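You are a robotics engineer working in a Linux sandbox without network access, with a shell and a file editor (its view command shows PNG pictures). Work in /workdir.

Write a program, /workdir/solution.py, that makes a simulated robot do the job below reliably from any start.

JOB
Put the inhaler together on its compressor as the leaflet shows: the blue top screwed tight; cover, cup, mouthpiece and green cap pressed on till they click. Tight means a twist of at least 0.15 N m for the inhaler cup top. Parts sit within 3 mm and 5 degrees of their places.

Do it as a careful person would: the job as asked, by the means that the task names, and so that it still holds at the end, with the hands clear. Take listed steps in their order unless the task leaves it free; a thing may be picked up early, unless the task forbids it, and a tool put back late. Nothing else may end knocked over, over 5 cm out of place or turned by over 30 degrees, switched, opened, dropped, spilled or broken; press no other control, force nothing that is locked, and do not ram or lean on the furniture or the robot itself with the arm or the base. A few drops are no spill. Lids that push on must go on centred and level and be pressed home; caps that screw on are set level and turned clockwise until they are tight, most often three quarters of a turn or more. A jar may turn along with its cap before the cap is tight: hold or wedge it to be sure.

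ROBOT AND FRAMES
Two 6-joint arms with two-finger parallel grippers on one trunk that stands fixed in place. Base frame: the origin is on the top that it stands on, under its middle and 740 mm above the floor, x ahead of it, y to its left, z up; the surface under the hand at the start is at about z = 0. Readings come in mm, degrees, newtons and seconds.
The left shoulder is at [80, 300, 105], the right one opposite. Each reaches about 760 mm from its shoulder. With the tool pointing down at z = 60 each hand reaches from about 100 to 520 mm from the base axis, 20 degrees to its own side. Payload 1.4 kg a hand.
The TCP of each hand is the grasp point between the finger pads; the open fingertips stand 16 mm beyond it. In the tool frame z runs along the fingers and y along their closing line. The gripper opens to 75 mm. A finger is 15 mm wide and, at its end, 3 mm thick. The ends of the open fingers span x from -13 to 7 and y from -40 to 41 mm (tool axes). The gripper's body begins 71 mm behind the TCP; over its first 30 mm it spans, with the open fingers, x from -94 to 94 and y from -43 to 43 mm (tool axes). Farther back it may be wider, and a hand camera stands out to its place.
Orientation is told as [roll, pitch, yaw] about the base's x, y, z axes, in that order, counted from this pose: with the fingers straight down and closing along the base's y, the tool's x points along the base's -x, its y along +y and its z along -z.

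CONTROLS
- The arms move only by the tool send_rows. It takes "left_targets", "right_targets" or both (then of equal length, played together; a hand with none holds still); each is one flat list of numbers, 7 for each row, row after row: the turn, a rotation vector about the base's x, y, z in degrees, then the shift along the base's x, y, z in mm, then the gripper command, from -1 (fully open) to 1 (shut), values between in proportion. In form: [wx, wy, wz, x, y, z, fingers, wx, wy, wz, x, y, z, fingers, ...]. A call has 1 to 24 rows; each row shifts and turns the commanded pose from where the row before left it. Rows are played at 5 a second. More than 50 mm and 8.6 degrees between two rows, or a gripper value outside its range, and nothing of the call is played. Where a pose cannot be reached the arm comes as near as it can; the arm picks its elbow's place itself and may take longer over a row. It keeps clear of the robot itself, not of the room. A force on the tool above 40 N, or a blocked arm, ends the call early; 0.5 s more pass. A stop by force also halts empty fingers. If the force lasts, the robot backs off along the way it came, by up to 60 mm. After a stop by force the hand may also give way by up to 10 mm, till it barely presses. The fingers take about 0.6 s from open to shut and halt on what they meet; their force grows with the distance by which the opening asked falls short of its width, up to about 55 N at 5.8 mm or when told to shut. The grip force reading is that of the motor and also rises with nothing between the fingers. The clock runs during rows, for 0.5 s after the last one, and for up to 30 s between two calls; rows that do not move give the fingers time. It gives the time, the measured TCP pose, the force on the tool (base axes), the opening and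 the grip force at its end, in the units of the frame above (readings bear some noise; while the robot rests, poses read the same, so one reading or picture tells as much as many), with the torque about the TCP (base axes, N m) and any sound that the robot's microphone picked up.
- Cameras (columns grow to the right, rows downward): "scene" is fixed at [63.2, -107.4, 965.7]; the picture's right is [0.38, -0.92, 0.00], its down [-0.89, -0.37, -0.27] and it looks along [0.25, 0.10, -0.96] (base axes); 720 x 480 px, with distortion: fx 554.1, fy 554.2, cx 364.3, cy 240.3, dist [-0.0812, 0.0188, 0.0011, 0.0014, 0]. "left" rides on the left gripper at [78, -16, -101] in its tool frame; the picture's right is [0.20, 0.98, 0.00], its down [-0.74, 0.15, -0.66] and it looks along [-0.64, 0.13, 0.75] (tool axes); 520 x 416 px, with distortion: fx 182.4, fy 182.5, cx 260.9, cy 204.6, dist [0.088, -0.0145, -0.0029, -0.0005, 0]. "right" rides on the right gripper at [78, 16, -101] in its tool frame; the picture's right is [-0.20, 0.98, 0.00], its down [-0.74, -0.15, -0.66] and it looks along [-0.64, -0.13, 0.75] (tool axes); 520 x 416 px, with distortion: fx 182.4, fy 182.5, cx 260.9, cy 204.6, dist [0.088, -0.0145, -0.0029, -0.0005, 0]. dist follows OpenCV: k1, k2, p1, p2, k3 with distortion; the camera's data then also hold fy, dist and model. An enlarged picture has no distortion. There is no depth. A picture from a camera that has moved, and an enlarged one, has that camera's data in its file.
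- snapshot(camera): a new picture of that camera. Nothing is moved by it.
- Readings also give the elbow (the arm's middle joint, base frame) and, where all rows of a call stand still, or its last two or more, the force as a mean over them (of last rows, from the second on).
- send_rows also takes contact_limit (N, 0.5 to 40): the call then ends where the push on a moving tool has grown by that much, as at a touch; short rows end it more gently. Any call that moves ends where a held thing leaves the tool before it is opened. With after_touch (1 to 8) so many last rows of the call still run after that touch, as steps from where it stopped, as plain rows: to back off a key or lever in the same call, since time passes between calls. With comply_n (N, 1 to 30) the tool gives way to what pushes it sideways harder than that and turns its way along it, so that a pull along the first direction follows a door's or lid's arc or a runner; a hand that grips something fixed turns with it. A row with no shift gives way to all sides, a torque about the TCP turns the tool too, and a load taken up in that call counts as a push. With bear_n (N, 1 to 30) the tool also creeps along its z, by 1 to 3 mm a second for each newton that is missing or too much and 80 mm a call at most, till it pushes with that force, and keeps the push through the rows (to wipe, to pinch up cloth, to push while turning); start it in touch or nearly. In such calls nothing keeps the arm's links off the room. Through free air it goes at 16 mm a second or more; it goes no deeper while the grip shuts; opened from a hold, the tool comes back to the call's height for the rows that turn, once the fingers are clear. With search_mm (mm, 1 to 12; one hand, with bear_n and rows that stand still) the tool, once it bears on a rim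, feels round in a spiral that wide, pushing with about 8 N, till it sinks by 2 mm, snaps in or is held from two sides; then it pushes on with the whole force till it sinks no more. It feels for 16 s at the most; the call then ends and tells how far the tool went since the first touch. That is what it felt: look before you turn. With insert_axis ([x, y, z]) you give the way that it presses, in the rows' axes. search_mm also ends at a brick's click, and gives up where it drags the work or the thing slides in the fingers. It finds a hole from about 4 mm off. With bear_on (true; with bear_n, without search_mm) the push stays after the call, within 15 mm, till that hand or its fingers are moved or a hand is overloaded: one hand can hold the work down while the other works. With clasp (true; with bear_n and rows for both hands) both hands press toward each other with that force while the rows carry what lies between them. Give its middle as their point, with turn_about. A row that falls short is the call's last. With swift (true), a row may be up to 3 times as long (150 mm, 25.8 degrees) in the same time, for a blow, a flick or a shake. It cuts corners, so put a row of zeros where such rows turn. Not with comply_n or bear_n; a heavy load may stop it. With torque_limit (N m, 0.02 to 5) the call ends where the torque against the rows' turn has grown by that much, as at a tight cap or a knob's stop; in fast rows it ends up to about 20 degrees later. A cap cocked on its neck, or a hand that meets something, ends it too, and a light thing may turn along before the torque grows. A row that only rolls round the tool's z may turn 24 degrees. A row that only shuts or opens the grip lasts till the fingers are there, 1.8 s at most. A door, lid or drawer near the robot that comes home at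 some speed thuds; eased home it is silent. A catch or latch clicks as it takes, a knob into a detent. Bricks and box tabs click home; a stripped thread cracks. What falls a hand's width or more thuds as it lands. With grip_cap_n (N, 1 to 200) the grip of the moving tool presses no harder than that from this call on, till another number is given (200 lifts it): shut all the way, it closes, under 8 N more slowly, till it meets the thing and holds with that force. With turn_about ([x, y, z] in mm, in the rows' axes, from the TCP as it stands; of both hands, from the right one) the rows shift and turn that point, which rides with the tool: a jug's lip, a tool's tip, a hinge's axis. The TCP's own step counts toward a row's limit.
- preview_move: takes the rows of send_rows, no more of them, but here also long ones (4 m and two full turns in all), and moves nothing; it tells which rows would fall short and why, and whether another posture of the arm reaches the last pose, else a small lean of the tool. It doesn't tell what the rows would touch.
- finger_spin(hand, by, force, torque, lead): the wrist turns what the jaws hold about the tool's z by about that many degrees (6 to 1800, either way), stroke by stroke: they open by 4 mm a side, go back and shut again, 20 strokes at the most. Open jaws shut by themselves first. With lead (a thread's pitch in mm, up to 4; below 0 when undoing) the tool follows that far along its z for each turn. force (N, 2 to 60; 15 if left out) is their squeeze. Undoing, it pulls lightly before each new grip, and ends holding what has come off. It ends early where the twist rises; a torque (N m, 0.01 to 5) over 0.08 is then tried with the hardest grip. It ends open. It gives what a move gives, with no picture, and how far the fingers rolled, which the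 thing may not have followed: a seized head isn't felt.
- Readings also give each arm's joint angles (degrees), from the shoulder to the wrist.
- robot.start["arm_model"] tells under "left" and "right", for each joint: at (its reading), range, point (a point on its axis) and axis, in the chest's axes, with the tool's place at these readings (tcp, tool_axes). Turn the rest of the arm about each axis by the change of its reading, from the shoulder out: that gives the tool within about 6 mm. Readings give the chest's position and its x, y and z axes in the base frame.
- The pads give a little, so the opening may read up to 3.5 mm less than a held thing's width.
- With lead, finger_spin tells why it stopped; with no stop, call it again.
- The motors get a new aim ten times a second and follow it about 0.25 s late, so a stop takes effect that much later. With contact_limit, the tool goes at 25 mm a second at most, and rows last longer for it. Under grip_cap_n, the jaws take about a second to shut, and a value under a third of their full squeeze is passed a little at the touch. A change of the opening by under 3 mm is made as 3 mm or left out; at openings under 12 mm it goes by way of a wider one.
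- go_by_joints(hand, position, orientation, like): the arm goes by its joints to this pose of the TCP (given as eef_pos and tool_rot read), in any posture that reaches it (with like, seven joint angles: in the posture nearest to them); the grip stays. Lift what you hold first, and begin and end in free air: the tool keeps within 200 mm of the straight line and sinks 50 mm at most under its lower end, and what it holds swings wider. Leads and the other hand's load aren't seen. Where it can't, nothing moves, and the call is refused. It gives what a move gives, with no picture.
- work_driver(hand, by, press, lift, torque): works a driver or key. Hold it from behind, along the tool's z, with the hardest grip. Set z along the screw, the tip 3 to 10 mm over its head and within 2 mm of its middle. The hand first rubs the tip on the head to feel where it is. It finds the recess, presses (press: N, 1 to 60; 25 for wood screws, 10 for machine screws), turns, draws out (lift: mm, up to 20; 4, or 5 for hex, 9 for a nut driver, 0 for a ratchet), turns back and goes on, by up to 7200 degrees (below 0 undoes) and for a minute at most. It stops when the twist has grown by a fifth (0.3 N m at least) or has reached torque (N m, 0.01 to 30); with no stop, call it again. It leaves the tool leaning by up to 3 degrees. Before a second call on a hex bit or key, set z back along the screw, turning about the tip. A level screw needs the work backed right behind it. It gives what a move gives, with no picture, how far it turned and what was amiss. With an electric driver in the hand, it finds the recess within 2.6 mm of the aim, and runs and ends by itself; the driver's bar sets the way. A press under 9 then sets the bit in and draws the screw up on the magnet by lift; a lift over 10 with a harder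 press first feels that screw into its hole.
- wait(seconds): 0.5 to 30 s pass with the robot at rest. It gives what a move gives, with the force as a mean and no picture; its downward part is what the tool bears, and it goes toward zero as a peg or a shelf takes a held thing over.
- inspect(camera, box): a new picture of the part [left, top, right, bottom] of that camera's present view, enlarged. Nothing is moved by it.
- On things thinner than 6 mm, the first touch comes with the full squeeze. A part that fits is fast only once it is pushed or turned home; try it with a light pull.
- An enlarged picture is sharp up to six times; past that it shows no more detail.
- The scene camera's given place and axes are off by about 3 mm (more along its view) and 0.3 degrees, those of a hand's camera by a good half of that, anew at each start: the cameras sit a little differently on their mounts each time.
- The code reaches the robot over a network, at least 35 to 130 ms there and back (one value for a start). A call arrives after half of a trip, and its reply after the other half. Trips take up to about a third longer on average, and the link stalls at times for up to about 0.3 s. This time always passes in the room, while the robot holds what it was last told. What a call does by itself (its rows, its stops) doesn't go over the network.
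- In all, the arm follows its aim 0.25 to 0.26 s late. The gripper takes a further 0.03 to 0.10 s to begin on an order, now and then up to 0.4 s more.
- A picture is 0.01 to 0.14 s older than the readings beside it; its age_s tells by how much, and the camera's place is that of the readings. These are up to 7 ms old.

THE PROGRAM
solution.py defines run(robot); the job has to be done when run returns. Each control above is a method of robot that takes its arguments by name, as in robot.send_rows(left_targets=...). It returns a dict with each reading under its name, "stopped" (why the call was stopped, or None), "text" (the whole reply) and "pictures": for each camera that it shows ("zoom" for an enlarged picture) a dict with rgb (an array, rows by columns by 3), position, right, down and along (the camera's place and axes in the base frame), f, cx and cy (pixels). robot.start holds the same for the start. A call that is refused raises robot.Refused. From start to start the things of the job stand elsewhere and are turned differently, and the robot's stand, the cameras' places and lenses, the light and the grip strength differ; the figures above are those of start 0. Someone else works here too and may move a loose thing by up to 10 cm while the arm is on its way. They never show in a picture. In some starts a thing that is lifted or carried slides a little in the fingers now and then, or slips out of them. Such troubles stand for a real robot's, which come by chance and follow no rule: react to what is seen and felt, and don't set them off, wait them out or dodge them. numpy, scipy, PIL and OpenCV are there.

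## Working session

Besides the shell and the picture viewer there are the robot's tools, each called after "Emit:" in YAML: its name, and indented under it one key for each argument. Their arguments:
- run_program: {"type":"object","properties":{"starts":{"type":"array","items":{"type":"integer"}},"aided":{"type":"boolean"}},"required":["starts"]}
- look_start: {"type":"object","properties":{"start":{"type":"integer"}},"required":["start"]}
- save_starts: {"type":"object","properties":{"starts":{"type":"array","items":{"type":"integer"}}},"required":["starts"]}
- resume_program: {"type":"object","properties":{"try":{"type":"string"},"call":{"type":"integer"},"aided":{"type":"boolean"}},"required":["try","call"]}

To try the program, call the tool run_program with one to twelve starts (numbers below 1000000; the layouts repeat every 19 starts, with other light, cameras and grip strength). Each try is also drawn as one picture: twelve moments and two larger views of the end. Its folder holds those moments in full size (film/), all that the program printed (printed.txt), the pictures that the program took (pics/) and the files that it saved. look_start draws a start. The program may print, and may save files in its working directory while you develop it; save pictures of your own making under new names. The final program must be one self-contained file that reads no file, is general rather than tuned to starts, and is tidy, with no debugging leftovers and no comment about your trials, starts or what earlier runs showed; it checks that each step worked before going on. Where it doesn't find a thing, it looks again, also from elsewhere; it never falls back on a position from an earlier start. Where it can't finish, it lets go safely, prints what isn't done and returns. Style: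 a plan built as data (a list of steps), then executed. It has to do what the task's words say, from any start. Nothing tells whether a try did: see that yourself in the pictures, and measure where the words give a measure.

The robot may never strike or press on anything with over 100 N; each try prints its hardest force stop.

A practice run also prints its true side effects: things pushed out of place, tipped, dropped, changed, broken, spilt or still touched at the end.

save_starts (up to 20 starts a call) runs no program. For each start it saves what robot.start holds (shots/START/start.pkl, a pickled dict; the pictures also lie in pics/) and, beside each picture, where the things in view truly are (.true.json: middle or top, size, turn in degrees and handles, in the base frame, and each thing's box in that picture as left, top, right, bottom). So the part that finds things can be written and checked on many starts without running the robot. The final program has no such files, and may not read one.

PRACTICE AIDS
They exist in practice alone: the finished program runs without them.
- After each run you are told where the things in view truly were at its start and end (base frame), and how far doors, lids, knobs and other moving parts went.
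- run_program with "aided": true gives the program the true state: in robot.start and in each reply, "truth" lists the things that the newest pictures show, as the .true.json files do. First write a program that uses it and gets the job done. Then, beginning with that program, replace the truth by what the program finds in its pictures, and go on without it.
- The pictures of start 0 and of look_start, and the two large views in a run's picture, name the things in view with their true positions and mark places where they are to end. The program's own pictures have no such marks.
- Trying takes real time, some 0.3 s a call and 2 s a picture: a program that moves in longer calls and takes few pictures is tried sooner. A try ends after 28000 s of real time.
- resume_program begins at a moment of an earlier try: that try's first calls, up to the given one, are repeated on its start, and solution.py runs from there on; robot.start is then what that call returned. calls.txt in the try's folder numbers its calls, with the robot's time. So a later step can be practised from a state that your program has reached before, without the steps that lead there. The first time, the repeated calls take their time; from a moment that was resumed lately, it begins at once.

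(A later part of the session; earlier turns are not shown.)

View /workdir/runs/002_start0/film.png

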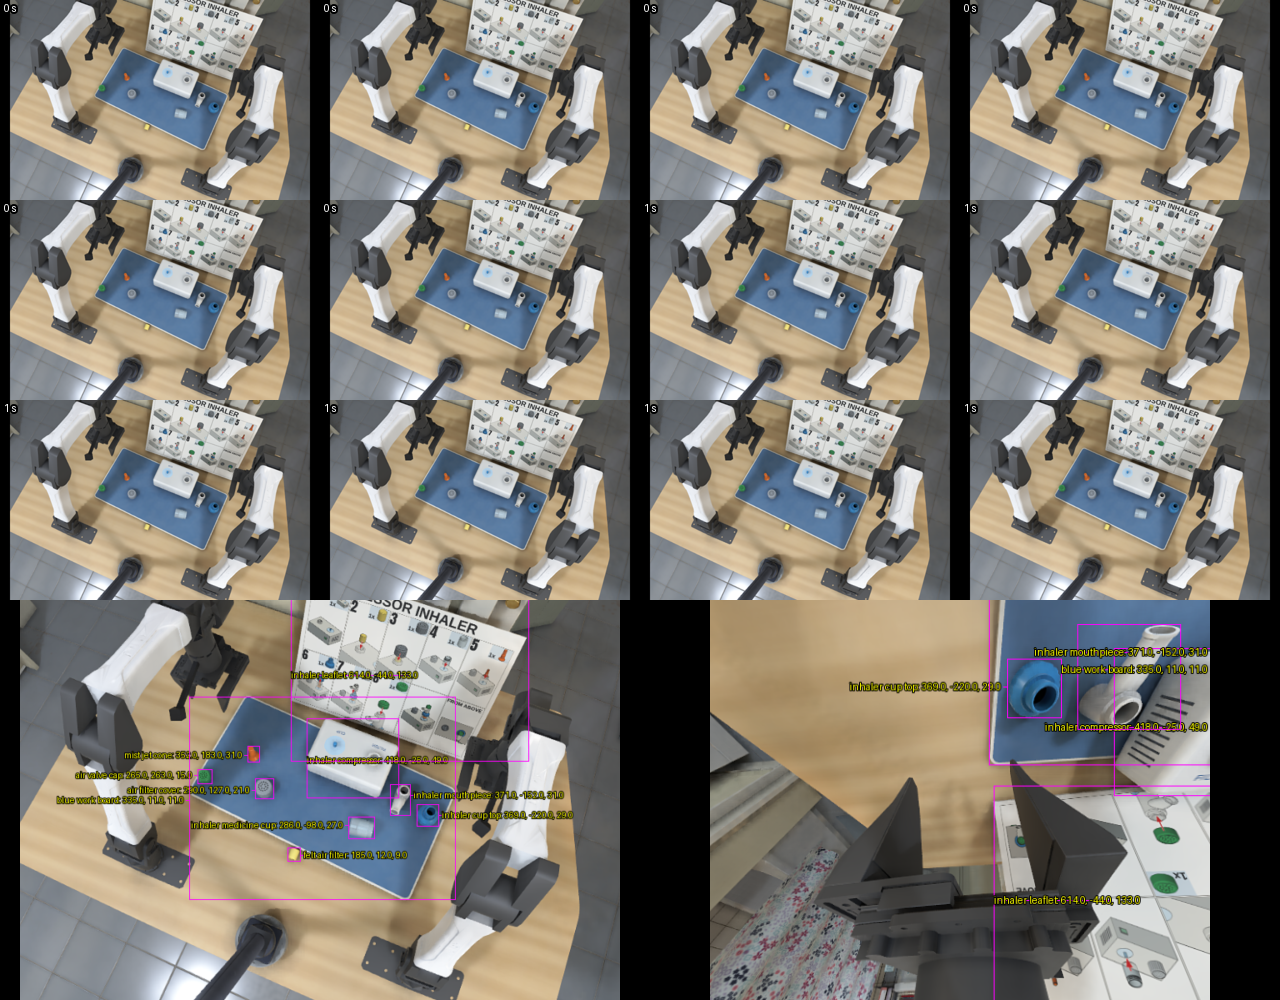

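```bash
cd /workdir; cat > summ.py <<'EOF'
import pickle, json, numpy as np
from PIL import Image
ims=[]
for s in range(19):
    st=pickle.load(open(f'shots/{s}/start.pkl','rb'))
    t=json.load(open(f'shots/{s}/pics/000_scene.true.json'))
    if s==0: print(t); print(st.keys()); print({k:v for k,v in st['pictures']['scene'].items() if k!='rgb'})
    p=st['pictures']['scene']
    print('---',s,p['position'],p['along'],p['right'],p['f'],st['left_eef_pos'],st['right_eef_pos'], st['chest position'])
    th=t if isinstance(t,list) else t.get('things',t)
    for o in th:
        print('   ',o['name'][:24].ljust(24),o['centre'],o['size'],o['yaw'],o['tilt'],o['foot_top_z'])
    ims.append(p['rgb'])
for k in range(0,19,4):
    g=ims[k:k+4]
    while len(g)<4: g.append(np.zeros_like(ims[0]))
    Image.fromarray(np.vstack([np.hstack(g[:2]),np.hstack(g[2:])])).save(f'pics/m{k}.png')
EOF
python3 summ.py
```

```text
{'time_s': 0.0, 'things': [{'name': 'inhaler compressor', 'centre': [418.0, -25.0, 49.0], 'size': [170.0, 110.0, 81.0], 'yaw': 89.0, 'tilt': 0, 'foot_top_z': [8.0, 89.0], 'box': [344, 142, 454, 237]}, {'name': 'felt air filter', 'centre': [185.0, 12.0, 9.0], 'size': [19.0, 19.0, 22.0], 'yaw': -91.0, 'tilt': 90, 'foot_top_z': [-4.0, 22.0], 'box': [321, 297, 336, 313]}, {'name': 'mist jet cone', 'centre': [352.0, 183.0, 31.0], 'size': [25.0, 25.0, 46.0], 'yaw': -60.0, 'tilt': 0, 'foot_top_z': [8.0, 54.0], 'box': [273, 175, 287, 194]}, {'name': 'air filter cover', 'centre': [290.0, 127.0, 21.0], 'size': [37.0, 37.0, 26.0], 'yaw': 45.0, 'tilt': 0, 'foot_top_z': [8.0, 34.0], 'box': [282, 214, 304, 238]}, {'name': 'inhaler medicine cup', 'centre': [286.0, -98.0, 27.0], 'size': [38.0, 38.0, 48.0], 'yaw': -12.0, 'tilt': 90, 'foot_top_z': [8.0, 46.0], 'box': [394, 260, 425, 286]},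 {'name': 'inhaler cup top', 'centre': [369.0, -220.0, 29.0], 'size': [44.0, 44.0, 42.0], 'yaw': -138.0, 'tilt': 0, 'foot_top_z': [8.0, 50.0], 'box': [476, 245, 502, 271]}, {'name': 'inhaler mouthpiece', 'centre': [371.0, -152.0, 31.0], 'size': [29.0, 66.0, 46.0], 'yaw': -94.0, 'tilt': 0, 'foot_top_z': [8.0, 54.0], 'box': [444, 221, 468, 258]}, {'name': 'air valve cap', 'centre': [265.0, 263.0, 15.0], 'size': [29.0, 29.0, 13.0], 'yaw': 148.0, 'tilt': 0, 'foot_top_z': [8.0, 21.0], 'box': [213, 203, 230, 220]}, {'name': 'blue work board', 'centre': [335.0, 11.0, 11.0], 'size': [530.0, 270.0, 21.0], 'yaw': -94.0, 'tilt': 0, 'foot_top_z': [0.0, 21.0], 'box': [203, 116, 522, 359]}, {'name': 'inhaler leaflet', 'centre': [614.0, -44.0, 133.0], 'size': [420.0, 193.0, 265.0], 'yaw': -88.0, 'tilt': 0, 'foot_top_z': [0.0, 265.0], 'box': [325, -14, 610, 193]}]}
dict_keys(['stopped', 'text', 't', 'left_eef_pos', 'left_tool_rot', 'left_contact_force', 'left_ft_torque', 'left_opening', 'left_finger_force', 'left_joint angles', 'left_elbow', 'right_eef_pos', 'right_tool_rot', 'right_contact_force', 'right_ft_torque', 'right_opening', 'right_finger_force', 'right_joint angles', 'right_elbow', 'chest position', 'chest axes', 'pictures', 'arm_model'])
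{'position': array([  63.2, -107.4,  965.7]), 'right': array([ 0.3821, -0.9241,  0.    ]), 'down': array([-0.8888, -0.3675, -0.274 ]), 'along': array([ 0.2532,  0.1047, -0.9617]), 'f': 554.1, 'cx': 364.3, 'cy': 240.3, 'fy': 554.2, 'dist': array([-0.0812,  0.0188,  0.0011,  0.0014,  0.    ]), 'model': 'radial', 'age_s': 0.113}
--- 0 [  63.2 -107.4  965.7] [ 0.2532  0.1047 -0.9617] [ 0.3821 -0.9241  0.    ] 554.1 [397.6, 295.0, 114.2] [398.6, -295.0, 121.9] [-0.2, 0.1, 104.8]
    inhaler compressor       [418.0, -25.0, 49.0] [170.0, 110.0, 81.0] 89.0 0 [8.0, 89.0]
    felt air filter          [185.0, 12.0, 9.0] [19.0, 19.0, 22.0] -91.0 90 [-4.0, 22.0]
    mist jet cone            [352.0, 183.0, 31.0] [25.0, 25.0, 46.0] -60.0 0 [8.0, 54.0]
    air filter cover         [290.0, 127.0, 21.0] [37.0, 37.0, 26.0] 45.0 0 [8.0, 34.0]
    inhaler medicine cup     [286.0, -98.0, 27.0] [38.0, 38.0, 48.0] -12.0 90 [8.0, 46.0]
    inhaler cup top          [369.0, -220.0, 29.0] [44.0, 44.0, 42.0] -138.0 0 [8.0, 50.0]
    inhaler mouthpiece       [371.0, -152.0, 31.0] [29.0, 66.0, 46.0] -94.0 0 [8.0, 54.0]
    air valve cap            [265.0, 263.0, 15.0] [29.0, 29.0, 13.0] 148.0 0 [8.0, 21.0]
    blue work board          [335.0, 11.0, 11.0] [530.0, 270.0, 21.0] -94.0 0 [0.0, 21.0]
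    inhaler leaflet          [614.0, -44.0, 133.0] [420.0, 193.0, 265.0] -88.0 0 [0.0, 265.0]
--- 1 [ -28.1  -16.8 1004.1] [ 0.3367 -0.0402 -0.9408] [-0.1185 -0.993   0.    ] 601.9 [397.7, 294.2, 114.0] [397.9, -294.1, 121.6] [0.1, -0.1, 105.1]
    inhaler compressor       [385.0, -127.0, 49.0] [170.0, 110.0, 81.0] -164.0 0 [8.0, 89.0]
    felt air filter          [301.0, 12.0, 19.0] [19.0, 19.0, 22.0] -45.0 0 [8.0, 30.0]
    mist jet cone            [447.0, 13.0, 31.0] [25.0, 25.0, 46.0] 7.0 0 [8.0, 54.0]
    air filter cover         [229.0, 129.0, 21.0] [37.0, 37.0, 26.0] -143.0 0 [8.0, 34.0]
    inhaler medicine cup     [256.0, -292.0, 27.0] [38.0, 38.0, 48.0] -2.0 90 [8.0, 46.0]
    inhaler cup top          [446.0, -337.0, 29.0] [44.0, 44.0, 42.0] -67.0 0 [8.0, 50.0]
    inhaler mouthpiece       [374.0, -240.0, 20.0] [29.0, 66.0, 46.0] 23.0 90 [2.0, 38.0]
    air valve cap            [218.0, 202.0, 7.0] [29.0, 29.0, 13.0] -61.0 0 [0.0, 13.0]
    blue work board          [335.0, -103.0, 11.0] [530.0, 270.0, 21.0] -92.0 0 [0.0, 21.0]
    inhaler leaflet          [598.0, -125.0, 133.0] [420.0, 193.0, 265.0] -91.0 0 [0.0, 265.0]
--- 2 [  66.6 -176.2 1007.7] [ 0.2304  0.1895 -0.9545] [ 0.6352 -0.7724  0.    ] 488.4 [398.1, 293.8, 115.4] [397.9, -293.8, 122.6] [0.0, 0.1, 105.0]
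    inhaler compressor       [408.0, 136.0, 49.0] [170.0, 110.0, 81.0] 92.0 0 [8.0, 89.0]
    felt air filter          [265.0, 87.0, 19.0] [19.0, 19.0, 22.0] 27.0 0 [8.0, 30.0]
    mist jet cone            [429.0, 14.0, 31.0] [25.0, 25.0, 46.0] 126.0 0 [8.0, 54.0]
    air filter cover         [447.0, 333.0, 21.0] [37.0, 37.0, 26.0] -165.0 0 [8.0, 34.0]
    inhaler medicine cup     [228.0, -117.0, 27.0] [38.0, 38.0, 48.0] -14.0 90 [8.0, 46.0]
    inhaler cup top          [429.0, -139.0, 29.0] [44.0, 44.0, 42.0] 35.0 0 [8.0, 50.0]
    inhaler mouthpiece       [324.0, 42.0, 20.0] [29.0, 66.0, 46.0] -75.0 90 [2.0, 38.0]
    air valve cap            [205.0, 408.0, 7.0] [29.0, 29.0, 13.0] -35.0 0 [0.0, 13.0]
    blue work board          [335.0, 93.0, 11.0] [530.0, 270.0, 21.0] -88.0 0 [0.0, 21.0]
    inhaler leaflet          [595.0, 97.0, 133.0] [420.0, 193.0, 265.0] -90.0 0 [0.0, 265.0]
--- 3 [ -71.1  -26.3 1001.9] [ 0.3356  0.0177 -0.9419] [ 0.0528 -0.9986  0.    ] 568.8 [397.2, 294.2, 114.6] [398.1, -294.7, 121.8] [-0.0, 0.1, 104.9]
    inhaler compressor       [339.0, -90.0, 49.0] [170.0, 110.0, 81.0] -90.0 0 [8.0, 89.0]
    felt air filter          [226.0, 105.0, 19.0] [19.0, 19.0, 22.0] -16.0 0 [8.0, 30.0]
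    mist jet cone            [437.0, -48.0, 31.0] [25.0, 25.0, 46.0] 152.0 0 [8.0, 54.0]
    air filter cover         [225.0, -162.0, 21.0] [37.0, 37.0, 26.0] -70.0 0 [8.0, 34.0]
    inhaler medicine cup     [216.0, -48.0, 27.0] [38.0, 38.0, 48.0] -64.0 90 [8.0, 46.0]
    inhaler cup top          [437.0, -353.0, 29.0] [44.0, 44.0, 42.0] 173.0 0 [8.0, 50.0]
    inhaler mouthpiece       [442.0, -280.0, 20.0] [29.0, 66.0, 46.0] 113.0 90 [2.0, 38.0]
    air valve cap            [116.0, 164.0, 7.0] [29.0, 29.0, 13.0] 158.0 0 [0.0, 13.0]
    blue work board          [339.0, -90.0, 11.0] [530.0, 270.0, 21.0] -90.0 0 [0.0, 21.0]
    inhaler leaflet          [602.0, -31.0, 133.0] [420.0, 193.0, 265.0] -88.0 0 [0.0, 265.0]
--- 4 [  8.9 -58.6 986. ] [ 0.2972  0.0692 -0.9523] [ 0.2268 -0.9739  0.    ] 532.7 [398.1, 294.1, 111.0] [397.7, -295.2, 121.9] [0.0, -0.1, 105.0]
    inhaler compressor       [339.0, 60.0, 49.0] [170.0, 110.0, 81.0] -90.0 0 [8.0, 89.0]
    felt air filter          [305.0, 176.0, 19.0] [19.0, 19.0, 22.0] 175.0 0 [8.0, 30.0]
    mist jet cone            [435.0, 170.0, 31.0] [25.0, 25.0, 46.0] 171.0 0 [8.0, 54.0]
    air filter cover         [228.0, 193.0, 21.0] [37.0, 37.0, 26.0] 66.0 0 [8.0, 34.0]
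    inhaler medicine cup     [188.0, 146.0, 22.0] [38.0, 38.0, 48.0] 112.0 103 [-6.0, 51.0]
    inhaler cup top          [375.0, -203.0, 29.0] [44.0, 44.0, 42.0] 58.0 0 [8.0, 50.0]
    inhaler mouthpiece       [454.0, 17.0, 20.0] [29.0, 66.0, 46.0] 167.0 90 [2.0, 38.0]
    air valve cap            [206.0, 334.0, 11.0] [29.0, 29.0, 13.0] -179.0 19 [-1.0, 23.0]
    blue work board          [339.0, 60.0, 11.0] [530.0, 270.0, 21.0] -90.0 0 [0.0, 21.0]
    inhaler leaflet          [614.0, 53.0, 133.0] [420.0, 193.0, 265.0] -91.0 0 [0.0, 265.0]
--- 5 [-43.4  13.8 987.8] [ 3.070e-01 -5.000e-04 -9.517e-01] [-0.0017 -1.      0.    ] 541.2 [397.8, 295.0, 113.9] [398.0, -294.7, 121.9] [-0.1, -0.0, 105.0]
    inhaler compressor       [369.0, 54.0, 49.0] [170.0, 110.0, 81.0] -97.0 0 [8.0, 89.0]
    felt air filter          [216.0, 23.0, 19.0] [19.0, 19.0, 22.0] 167.0 0 [8.0, 30.0]
    mist jet cone            [410.0, 205.0, 31.0] [25.0, 25.0, 46.0] 147.0 0 [8.0, 54.0]
    air filter cover         [336.0, 278.0, 19.0] [37.0, 37.0, 26.0] -21.0 21 [-2.0, 40.0]
    inhaler medicine cup     [120.0, -135.0, 19.0] [38.0, 38.0, 48.0] 8.0 90 [-3.0, 42.0]
    inhaler cup top          [365.0, -229.0, 29.0] [44.0, 44.0, 42.0] -87.0 0 [8.0, 50.0]
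    inhaler mouthpiece       [454.0, -82.0, 20.0] [29.0, 66.0, 46.0] -69.0 90 [2.0, 38.0]
    air valve cap            [276.0, 342.0, 7.0] [29.0, 29.0, 13.0] 61.0 0 [0.0, 13.0]
    blue work board          [337.0, 5.0, 11.0] [530.0, 270.0, 21.0] -87.0 0 [0.0, 21.0]
    inhaler leaflet          [608.0, -37.0, 133.0] [420.0, 193.0, 265.0] -91.0 0 [0.0, 265.0]
--- 6 [ 115.1   45.1 1028.2] [ 0.1967 -0.0814 -0.9771] [-0.3825 -0.924   0.    ] 601.9 [397.2, 294.1, 114.4] [397.9, -295.4, 121.7] [0.2, 0.0, 104.8]
    inhaler compressor       [339.0, 10.0, 49.0] [170.0, 110.0, 81.0] -90.0 0 [8.0, 89.0]
    felt air filter          [251.0, -25.0, 19.0] [19.0, 19.0, 22.0] -106.0 0 [8.0, 30.0]
    mist jet cone            [424.0, 168.0, 31.0] [25.0, 25.0, 46.0] 46.0 0 [8.0, 54.0]
    air filter cover         [290.0, 198.0, 21.0] [37.0, 37.0, 26.0] 164.0 0 [8.0, 34.0]
    inhaler medicine cup     [282.0, -222.0, 27.0] [38.0, 38.0, 48.0] -120.0 90 [8.0, 46.0]
    inhaler cup top          [454.0, -295.0, 21.0] [44.0, 44.0, 42.0] 2.0 0 [0.0, 42.0]
    inhaler mouthpiece       [445.0, 51.0, 20.0] [29.0, 66.0, 46.0] -148.0 90 [2.0, 38.0]
    air valve cap            [178.0, 313.0, 7.0] [29.0, 29.0, 13.0] -108.0 0 [0.0, 13.0]
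    blue work board          [339.0, 10.0, 11.0] [530.0, 270.0, 21.0] -90.0 0 [0.0, 21.0]
    inhaler leaflet          [611.0, 37.0, 133.0] [420.0, 193.0, 265.0] -89.0 0 [0.0, 265.0]
--- 7 [  43.9  -59.8 1026.1] [ 0.1984  0.0605 -0.9783] [ 0.2918 -0.9565  0.    ] 528.8 [397.4, 295.0, 114.2] [398.0, -294.6, 121.9] [0.1, -0.1, 104.9]
    inhaler compressor       [380.0, 41.0, 49.0] [170.0, 110.0, 81.0] -86.0 0 [8.0, 89.0]
    felt air filter          [126.0, 238.0, 9.0] [19.0, 19.0, 22.0] -92.0 90 [-2.0, 20.0]
    mist jet cone            [306.0, 225.0, 31.0] [25.0, 25.0, 46.0] 118.0 0 [8.0, 54.0]
    air filter cover         [148.0, 170.0, 20.0] [37.0, 37.0, 26.0] 169.0 25 [-1.0, 40.0]
    inhaler medicine cup     [196.0, -18.0, 27.0] [38.0, 38.0, 48.0] 59.0 90 [8.0, 46.0]
    inhaler cup top          [408.0, -240.0, 29.0] [44.0, 44.0, 42.0] -66.0 0 [8.0, 50.0]
    inhaler mouthpiece       [316.0, -135.0, 20.0] [29.0, 66.0, 46.0] 53.0 90 [2.0, 38.0]
    air valve cap            [157.0, 352.0, 7.0] [29.0, 29.0, 13.0] 135.0 0 [0.0, 13.0]
    inhaler leaflet          [561.0, 40.0, 133.0] [420.0, 193.0, 265.0] -90.0 0 [0.0, 265.0]
    blue work board          [289.0, 10.0, 11.0] [530.0, 270.0, 21.0] -90.0 0 [0.0, 21.0]
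--- 8 [   2.8 -408.9  832.4] [ 0.3562  0.5347 -0.7663] [ 0.8322 -0.5544  0.    ] 601.9 [398.0, 294.1, 114.5] [398.6, -295.3, 121.8] [-0.1, -0.0, 104.9]
    inhaler compressor       [396.0, 27.0, 49.0] [170.0, 110.0, 81.0] -92.0 0 [8.0, 89.0]
    felt air filter          [251.0, -98.0, 19.0] [19.0, 19.0, 22.0] 95.0 0 [8.0, 30.0]
    mist jet cone            [444.0, 187.0, 31.0] [25.0, 25.0, 46.0] 91.0 0 [8.0, 54.0]
    air filter cover         [212.0, 109.0, 21.0] [37.0, 37.0, 26.0] 120.0 0 [8.0, 34.0]
    inhaler medicine cup     [272.0, 14.0, 27.0] [38.0, 38.0, 48.0] 176.0 90 [8.0, 46.0]
    inhaler cup top          [440.0, -244.0, 29.0] [44.0, 44.0, 42.0] -68.0 0 [8.0, 50.0]
    inhaler mouthpiece       [315.0, -118.0, 20.0] [29.0, 66.0, 46.0] -175.0 90 [2.0, 38.0]
    air valve cap            [203.0, 220.0, 15.0] [29.0, 29.0, 13.0] -114.0 0 [8.0, 21.0]
    blue work board          [331.0, -7.0, 11.0] [530.0, 270.0, 21.0] -86.0 0 [0.0, 21.0]
    inhaler leaflet          [605.0, 30.0, 133.0] [420.0, 193.0, 265.0] -91.0 0 [0.0, 265.0]
--- 9 [  56.4 -121.1 1003.3] [ 0.265   0.2028 -0.9427] [ 0.6078 -0.7941  0.    ] 601.9 [397.4, 294.2, 109.3] [398.4, -294.7, 121.1] [0.1, 0.0, 105.1]
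    inhaler compressor       [392.0, 101.0, 49.0] [170.0, 110.0, 81.0] 104.0 0 [8.0, 89.0]
    felt air filter          [248.0, 14.0, 19.0] [19.0, 19.0, 22.0] -174.0 0 [8.0, 30.0]
    mist jet cone            [392.0, 243.0, 31.0] [25.0, 25.0, 46.0] -22.0 0 [8.0, 54.0]
    air filter cover         [220.0, 273.0, 21.0] [37.0, 37.0, 26.0] 173.0 0 [8.0, 34.0]
    inhaler medicine cup     [216.0, 79.0, 27.0] [38.0, 38.0, 48.0] -87.0 90 [8.0, 46.0]
    inhaler cup top          [363.0, -171.0, 26.0] [44.0, 44.0, 42.0] 144.0 14 [-2.0, 53.0]
    inhaler mouthpiece       [393.0, -82.0, 20.0] [29.0, 66.0, 46.0] -20.0 90 [2.0, 38.0]
    air valve cap            [206.0, 372.0, 12.0] [29.0, 29.0, 13.0] 65.0 24 [-2.0, 25.0]
    blue work board          [339.0, 110.0, 11.0] [530.0, 270.0, 21.0] -90.0 0 [0.0, 21.0]
    inhaler leaflet          [604.0, 57.0, 133.0] [420.0, 193.0, 265.0] -87.0 0 [0.0, 265.0]
--- 10 [ 108.    59.  1025.8] [ 0.2137 -0.1205 -0.9694] [-0.491  -0.8712  0.    ] 601.9 [397.9, 294.3, 116.6] [398.2, -294.2, 122.0] [-0.1, 0.0, 105.0]
    inhaler compressor       [354.0, 21.0, 49.0] [170.0, 110.0, 81.0] -54.0 0 [8.0, 89.0]
    felt air filter          [220.0, 244.0, 19.0] [19.0, 19.0, 22.0] 64.0 0 [8.0, 30.0]
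    mist jet cone            [463.0, 163.0, 31.0] [25.0, 25.0, 46.0] -58.0 0 [8.0, 54.0]
    air filter cover         [442.0, 253.0, 21.0] [37.0, 37.0, 26.0] -2.0 0 [8.0, 34.0]
    inhaler medicine cup     [241.0, -220.0, 27.0] [38.0, 38.0, 48.0] -49.0 90 [8.0, 46.0]
    inhaler cup top          [391.0, -235.0, 29.0] [44.0, 44.0, 42.0] 20.0 0 [8.0, 50.0]
    inhaler mouthpiece       [375.0, -160.0, 20.0] [29.0, 66.0, 46.0] 109.0 90 [2.0, 38.0]
    blue work board          [339.0, 10.0, 11.0] [530.0, 270.0, 21.0] -90.0 0 [0.0, 21.0]
    inhaler leaflet          [617.0, 58.0, 133.0] [420.0, 193.0, 265.0] -91.0 0 [0.0, 265.0]
--- 11 [  69.3 -189.  1021.4] [ 0.256   0.2436 -0.9355] [ 0.6893 -0.7245  0.    ] 601.9 [397.9, 294.6, 114.2] [398.0, -294.0, 121.9] [-0.0, 0.1, 105.0]
    inhaler compressor       [348.0, 175.0, 49.0] [170.0, 110.0, 81.0] 83.0 0 [8.0, 89.0]
    felt air filter          [208.0, 11.0, 19.0] [19.0, 19.0, 22.0] -2.0 0 [8.0, 30.0]
    mist jet cone            [406.0, 307.0, 31.0] [25.0, 25.0, 46.0] 106.0 0 [8.0, 54.0]
    air filter cover         [459.0, 340.0, 21.0] [37.0, 37.0, 26.0] -66.0 0 [8.0, 34.0]
    inhaler medicine cup     [262.0, -15.0, 27.0] [38.0, 38.0, 48.0] 14.0 90 [8.0, 46.0]
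    inhaler cup top          [424.0, -209.0, 21.0] [44.0, 44.0, 42.0] -44.0 0 [0.0, 42.0]
    inhaler mouthpiece       [364.0, -89.0, 20.0] [29.0, 66.0, 46.0] -22.0 90 [2.0, 38.0]
    air valve cap            [251.0, 373.0, 15.0] [29.0, 29.0, 13.0] 35.0 0 [8.0, 21.0]
    blue work board          [339.0, 110.0, 11.0] [530.0, 270.0, 21.0] -90.0 0 [0.0, 21.0]
    inhaler leaflet          [616.0, -21.0, 133.0] [420.0, 193.0, 265.0] -90.0 0 [0.0, 265.0]
--- 12 [ 115.2    7.2 1010.4] [ 0.1591 -0.0071 -0.9872] [-0.0445 -0.999   0.    ] 537.7 [398.3, 293.4, 121.3] [398.1, -295.3, 121.5] [0.1, 0.0, 105.0]
    inhaler compressor       [397.0, -21.0, 49.0] [170.0, 110.0, 81.0] 84.0 0 [8.0, 89.0]
    felt air filter          [174.0, 116.0, 9.0] [19.0, 19.0, 22.0] 92.0 90 [-2.0, 20.0]
    mist jet cone            [362.0, 125.0, 31.0] [25.0, 25.0, 46.0] 47.0 0 [8.0, 54.0]
    air filter cover         [263.0, 172.0, 21.0] [37.0, 37.0, 26.0] 176.0 0 [8.0, 34.0]
    inhaler medicine cup     [244.0, 95.0, 27.0] [38.0, 38.0, 48.0] -170.0 90 [8.0, 46.0]
    inhaler cup top          [335.0, -232.0, 29.0] [44.0, 44.0, 42.0] -36.0 0 [8.0, 50.0]
    inhaler mouthpiece       [427.0, -171.0, 20.0] [29.0, 66.0, 46.0] -130.0 90 [2.0, 38.0]
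    air valve cap            [216.0, 283.0, 12.0] [29.0, 29.0, 13.0] 136.0 23 [-2.0, 26.0]
    blue work board          [339.0, 10.0, 11.0] [530.0, 270.0, 21.0] -90.0 0 [0.0, 21.0]
    inhaler leaflet          [612.0, -60.0, 133.0] [420.0, 193.0, 265.0] -89.0 0 [0.0, 265.0]
--- 13 [  45.6 -136.3  989.5] [ 0.2813  0.1281 -0.951 ] [ 0.4145 -0.9101  0.    ] 525.8 [397.3, 293.8, 114.2] [398.2, -294.7, 121.6] [-0.0, 0.1, 105.2]
    inhaler compressor       [342.0, -39.0, 49.0] [170.0, 110.0, 81.0] 165.0 0 [8.0, 89.0]
    felt air filter          [249.0, 111.0, 19.0] [19.0, 19.0, 22.0] 105.0 0 [8.0, 30.0]
    mist jet cone            [414.0, 177.0, 31.0] [25.0, 25.0, 46.0] 75.0 0 [8.0, 54.0]
    air filter cover         [422.0, 251.0, 21.0] [37.0, 37.0, 26.0] 93.0 0 [8.0, 34.0]
    inhaler medicine cup     [207.0, 36.0, 27.0] [38.0, 38.0, 48.0] 169.0 90 [8.0, 46.0]
    inhaler cup top          [444.0, -220.0, 29.0] [44.0, 44.0, 42.0] 136.0 0 [8.0, 50.0]
    inhaler mouthpiece       [353.0, -188.0, 20.0] [29.0, 66.0, 46.0] -137.0 90 [2.0, 38.0]
    air valve cap            [283.0, 332.0, 7.0] [29.0, 29.0, 13.0] -147.0 0 [0.0, 13.0]
    blue work board          [339.0, 13.0, 11.0] [530.0, 270.0, 21.0] -90.0 0 [0.0, 21.0]
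    inhaler leaflet          [621.0, 44.0, 133.0] [420.0, 193.0, 265.0] -90.0 0 [0.0, 265.0]
--- 14 [138.5 -53.8 997.2] [ 0.144  -0.0014 -0.9896] [-0.0094 -1.      0.    ] 546.4 [397.4, 294.2, 114.1] [398.6, -295.6, 121.3] [-0.1, -0.1, 105.0]
    inhaler compressor       [368.0, 50.0, 49.0] [170.0, 110.0, 81.0] -97.0 0 [8.0, 89.0]
    felt air filter          [176.0, -127.0, 9.0] [19.0, 19.0, 22.0] 91.0 90 [-4.0, 22.0]
    mist jet cone            [436.0, -68.0, 31.0] [25.0, 25.0, 46.0] -176.0 0 [8.0, 54.0]
    air filter cover         [223.0, 113.0, 21.0] [37.0, 37.0, 26.0] 154.0 0 [8.0, 34.0]
    inhaler medicine cup     [288.0, -231.0, 27.0] [38.0, 38.0, 48.0] 64.0 90 [8.0, 46.0]
    inhaler cup top          [453.0, -264.0, 29.0] [44.0, 44.0, 42.0] 7.0 0 [8.0, 50.0]
    inhaler mouthpiece       [354.0, -147.0, 20.0] [29.0, 66.0, 46.0] -66.0 90 [2.0, 38.0]
    air valve cap            [244.0, 215.0, 15.0] [29.0, 29.0, 13.0] 124.0 0 [8.0, 21.0]
    blue work board          [339.0, -28.0, 11.0] [530.0, 270.0, 21.0] -91.0 0 [0.0, 21.0]
    inhaler leaflet          [619.0, -37.0, 133.0] [420.0, 193.0, 265.0] -91.0 0 [0.0, 265.0]
--- 15 [-148.9 -137.3 1318.3] [ 0.3322  0.1071 -0.9371] [ 0.3067 -0.9518  0.    ] 601.9 [397.0, 294.7, 114.8] [397.6, -294.3, 122.0] [-0.0, 0.2, 105.0]
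    inhaler compressor       [339.0, 60.0, 49.0] [170.0, 110.0, 81.0] -90.0 0 [8.0, 89.0]
    felt air filter          [183.0, 216.0, 9.0] [19.0, 19.0, 22.0] -84.0 90 [-4.0, 22.0]
    mist jet cone            [428.0, 108.0, 31.0] [25.0, 25.0, 46.0] -74.0 0 [8.0, 54.0]
    air filter cover         [404.0, 318.0, 21.0] [37.0, 37.0, 26.0] -65.0 0 [8.0, 34.0]
    inhaler medicine cup     [265.0, -142.0, 27.0] [38.0, 38.0, 48.0] -9.0 90 [8.0, 46.0]
    inhaler cup top          [477.0, -253.0, 21.0] [44.0, 44.0, 42.0] -64.0 0 [0.0, 42.0]
    inhaler mouthpiece       [366.0, -129.0, 20.0] [29.0, 66.0, 46.0] 23.0 90 [2.0, 38.0]
    air valve cap            [233.0, 316.0, 15.0] [29.0, 29.0, 13.0] -73.0 0 [8.0, 21.0]
    blue work board          [339.0, 60.0, 11.0] [530.0, 270.0, 21.0] -90.0 0 [0.0, 21.0]
    inhaler leaflet          [588.0, 40.0, 133.0] [420.0, 193.0, 265.0] -90.0 0 [0.0, 265.0]
--- 16 [ 103.5  -84.6 1048.8] [ 0.1594  0.0562 -0.9856] [ 0.3323 -0.9432  0.    ] 431.0 [397.7, 293.9, 110.1] [398.3, -295.1, 121.9] [0.0, 0.0, 105.0]
    inhaler compressor       [326.0, -112.0, 49.0] [170.0, 110.0, 81.0] -92.0 0 [8.0, 89.0]
    felt air filter          [238.0, -45.0, 19.0] [19.0, 19.0, 22.0] 68.0 0 [8.0, 30.0]
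    mist jet cone            [414.0, 41.0, 31.0] [25.0, 25.0, 46.0] 86.0 0 [8.0, 54.0]
    air filter cover         [190.0, 112.0, 19.0] [37.0, 37.0, 26.0] -84.0 21 [-1.0, 38.0]
    inhaler medicine cup     [242.0, -281.0, 27.0] [38.0, 38.0, 48.0] 2.0 90 [8.0, 46.0]
    inhaler cup top          [396.0, -401.0, 25.0] [44.0, 44.0, 42.0] 101.0 12 [-1.0, 51.0]
    inhaler mouthpiece       [429.0, -38.0, 20.0] [29.0, 66.0, 46.0] -69.0 90 [2.0, 38.0]
    air valve cap            [170.0, 206.0, 7.0] [29.0, 29.0, 13.0] -159.0 0 [0.0, 13.0]
    blue work board          [326.0, -112.0, 11.0] [530.0, 270.0, 21.0] -92.0 0 [0.0, 21.0]
    inhaler leaflet          [605.0, -70.0, 133.0] [420.0, 193.0, 265.0] -87.0 0 [0.0, 265.0]
--- 17 [  76.1  -21.3 1008.2] [ 0.1955  0.0287 -0.9803] [ 0.1452 -0.9894  0.    ] 522.3 [398.3, 295.2, 114.6] [397.5, -295.0, 122.2] [-0.1, -0.1, 105.0]
    inhaler compressor       [337.0, 4.0, 49.0] [170.0, 110.0, 81.0] -92.0 0 [8.0, 89.0]
    felt air filter          [250.0, 157.0, 19.0] [19.0, 19.0, 22.0] -76.0 0 [8.0, 30.0]
    mist jet cone            [465.0, -86.0, 31.0] [25.0, 25.0, 46.0] 66.0 0 [8.0, 54.0]
    air filter cover         [317.0, 132.0, 21.0] [37.0, 37.0, 26.0] 61.0 0 [8.0, 34.0]
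    inhaler medicine cup     [249.0, -127.0, 27.0] [38.0, 38.0, 48.0] 72.0 90 [8.0, 46.0]
    inhaler cup top          [366.0, -256.0, 29.0] [44.0, 44.0, 42.0] 167.0 0 [8.0, 50.0]
    inhaler mouthpiece       [319.0, -164.0, 20.0] [29.0, 66.0, 46.0] -153.0 90 [2.0, 38.0]
    air valve cap            [229.0, 347.0, 7.0] [29.0, 29.0, 13.0] -10.0 0 [0.0, 13.0]
    blue work board          [337.0, 4.0, 11.0] [530.0, 270.0, 21.0] -92.0 0 [0.0, 21.0]
    inhaler leaflet          [612.0, -39.0, 133.0] [420.0, 193.0, 265.0] -92.0 0 [0.0, 265.0]
--- 18 [-56.5   7.4 941.9] [ 0.3752 -0.0115 -0.9269] [-0.0306 -0.9995  0.    ] 578.2 [398.4, 294.2, 115.1] [397.7, -294.3, 122.6] [0.0, -0.0, 105.2]
    inhaler compressor       [366.0, 119.0, 49.0] [170.0, 110.0, 81.0] 170.0 0 [8.0, 89.0]
    felt air filter          [221.0, -3.0, 19.0] [19.0, 19.0, 22.0] 57.0 0 [8.0, 30.0]
    mist jet cone            [450.0, -122.0, 31.0] [25.0, 25.0, 46.0] 92.0 0 [8.0, 54.0]
    air filter cover         [205.0, 114.0, 21.0] [37.0, 37.0, 26.0] -177.0 0 [8.0, 34.0]
    inhaler medicine cup     [252.0, -210.0, 27.0] [38.0, 38.0, 48.0] -42.0 90 [8.0, 46.0]
    inhaler cup top          [329.0, -241.0, 26.0] [44.0, 44.0, 42.0] -18.0 16 [-2.0, 54.0]
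    inhaler mouthpiece       [337.0, -170.0, 20.0] [29.0, 66.0, 46.0] 14.0 90 [2.0, 38.0]
    air valve cap            [222.0, 280.0, 15.0] [29.0, 29.0, 13.0] -96.0 0 [8.0, 21.0]
    blue work board          [334.0, 37.0, 11.0] [530.0, 270.0, 21.0] -90.0 0 [0.0, 21.0]
    inhaler leaflet          [599.0, 14.0, 133.0] [420.0, 193.0, 265.0] -90.0 0 [0.0, 265.0]
```

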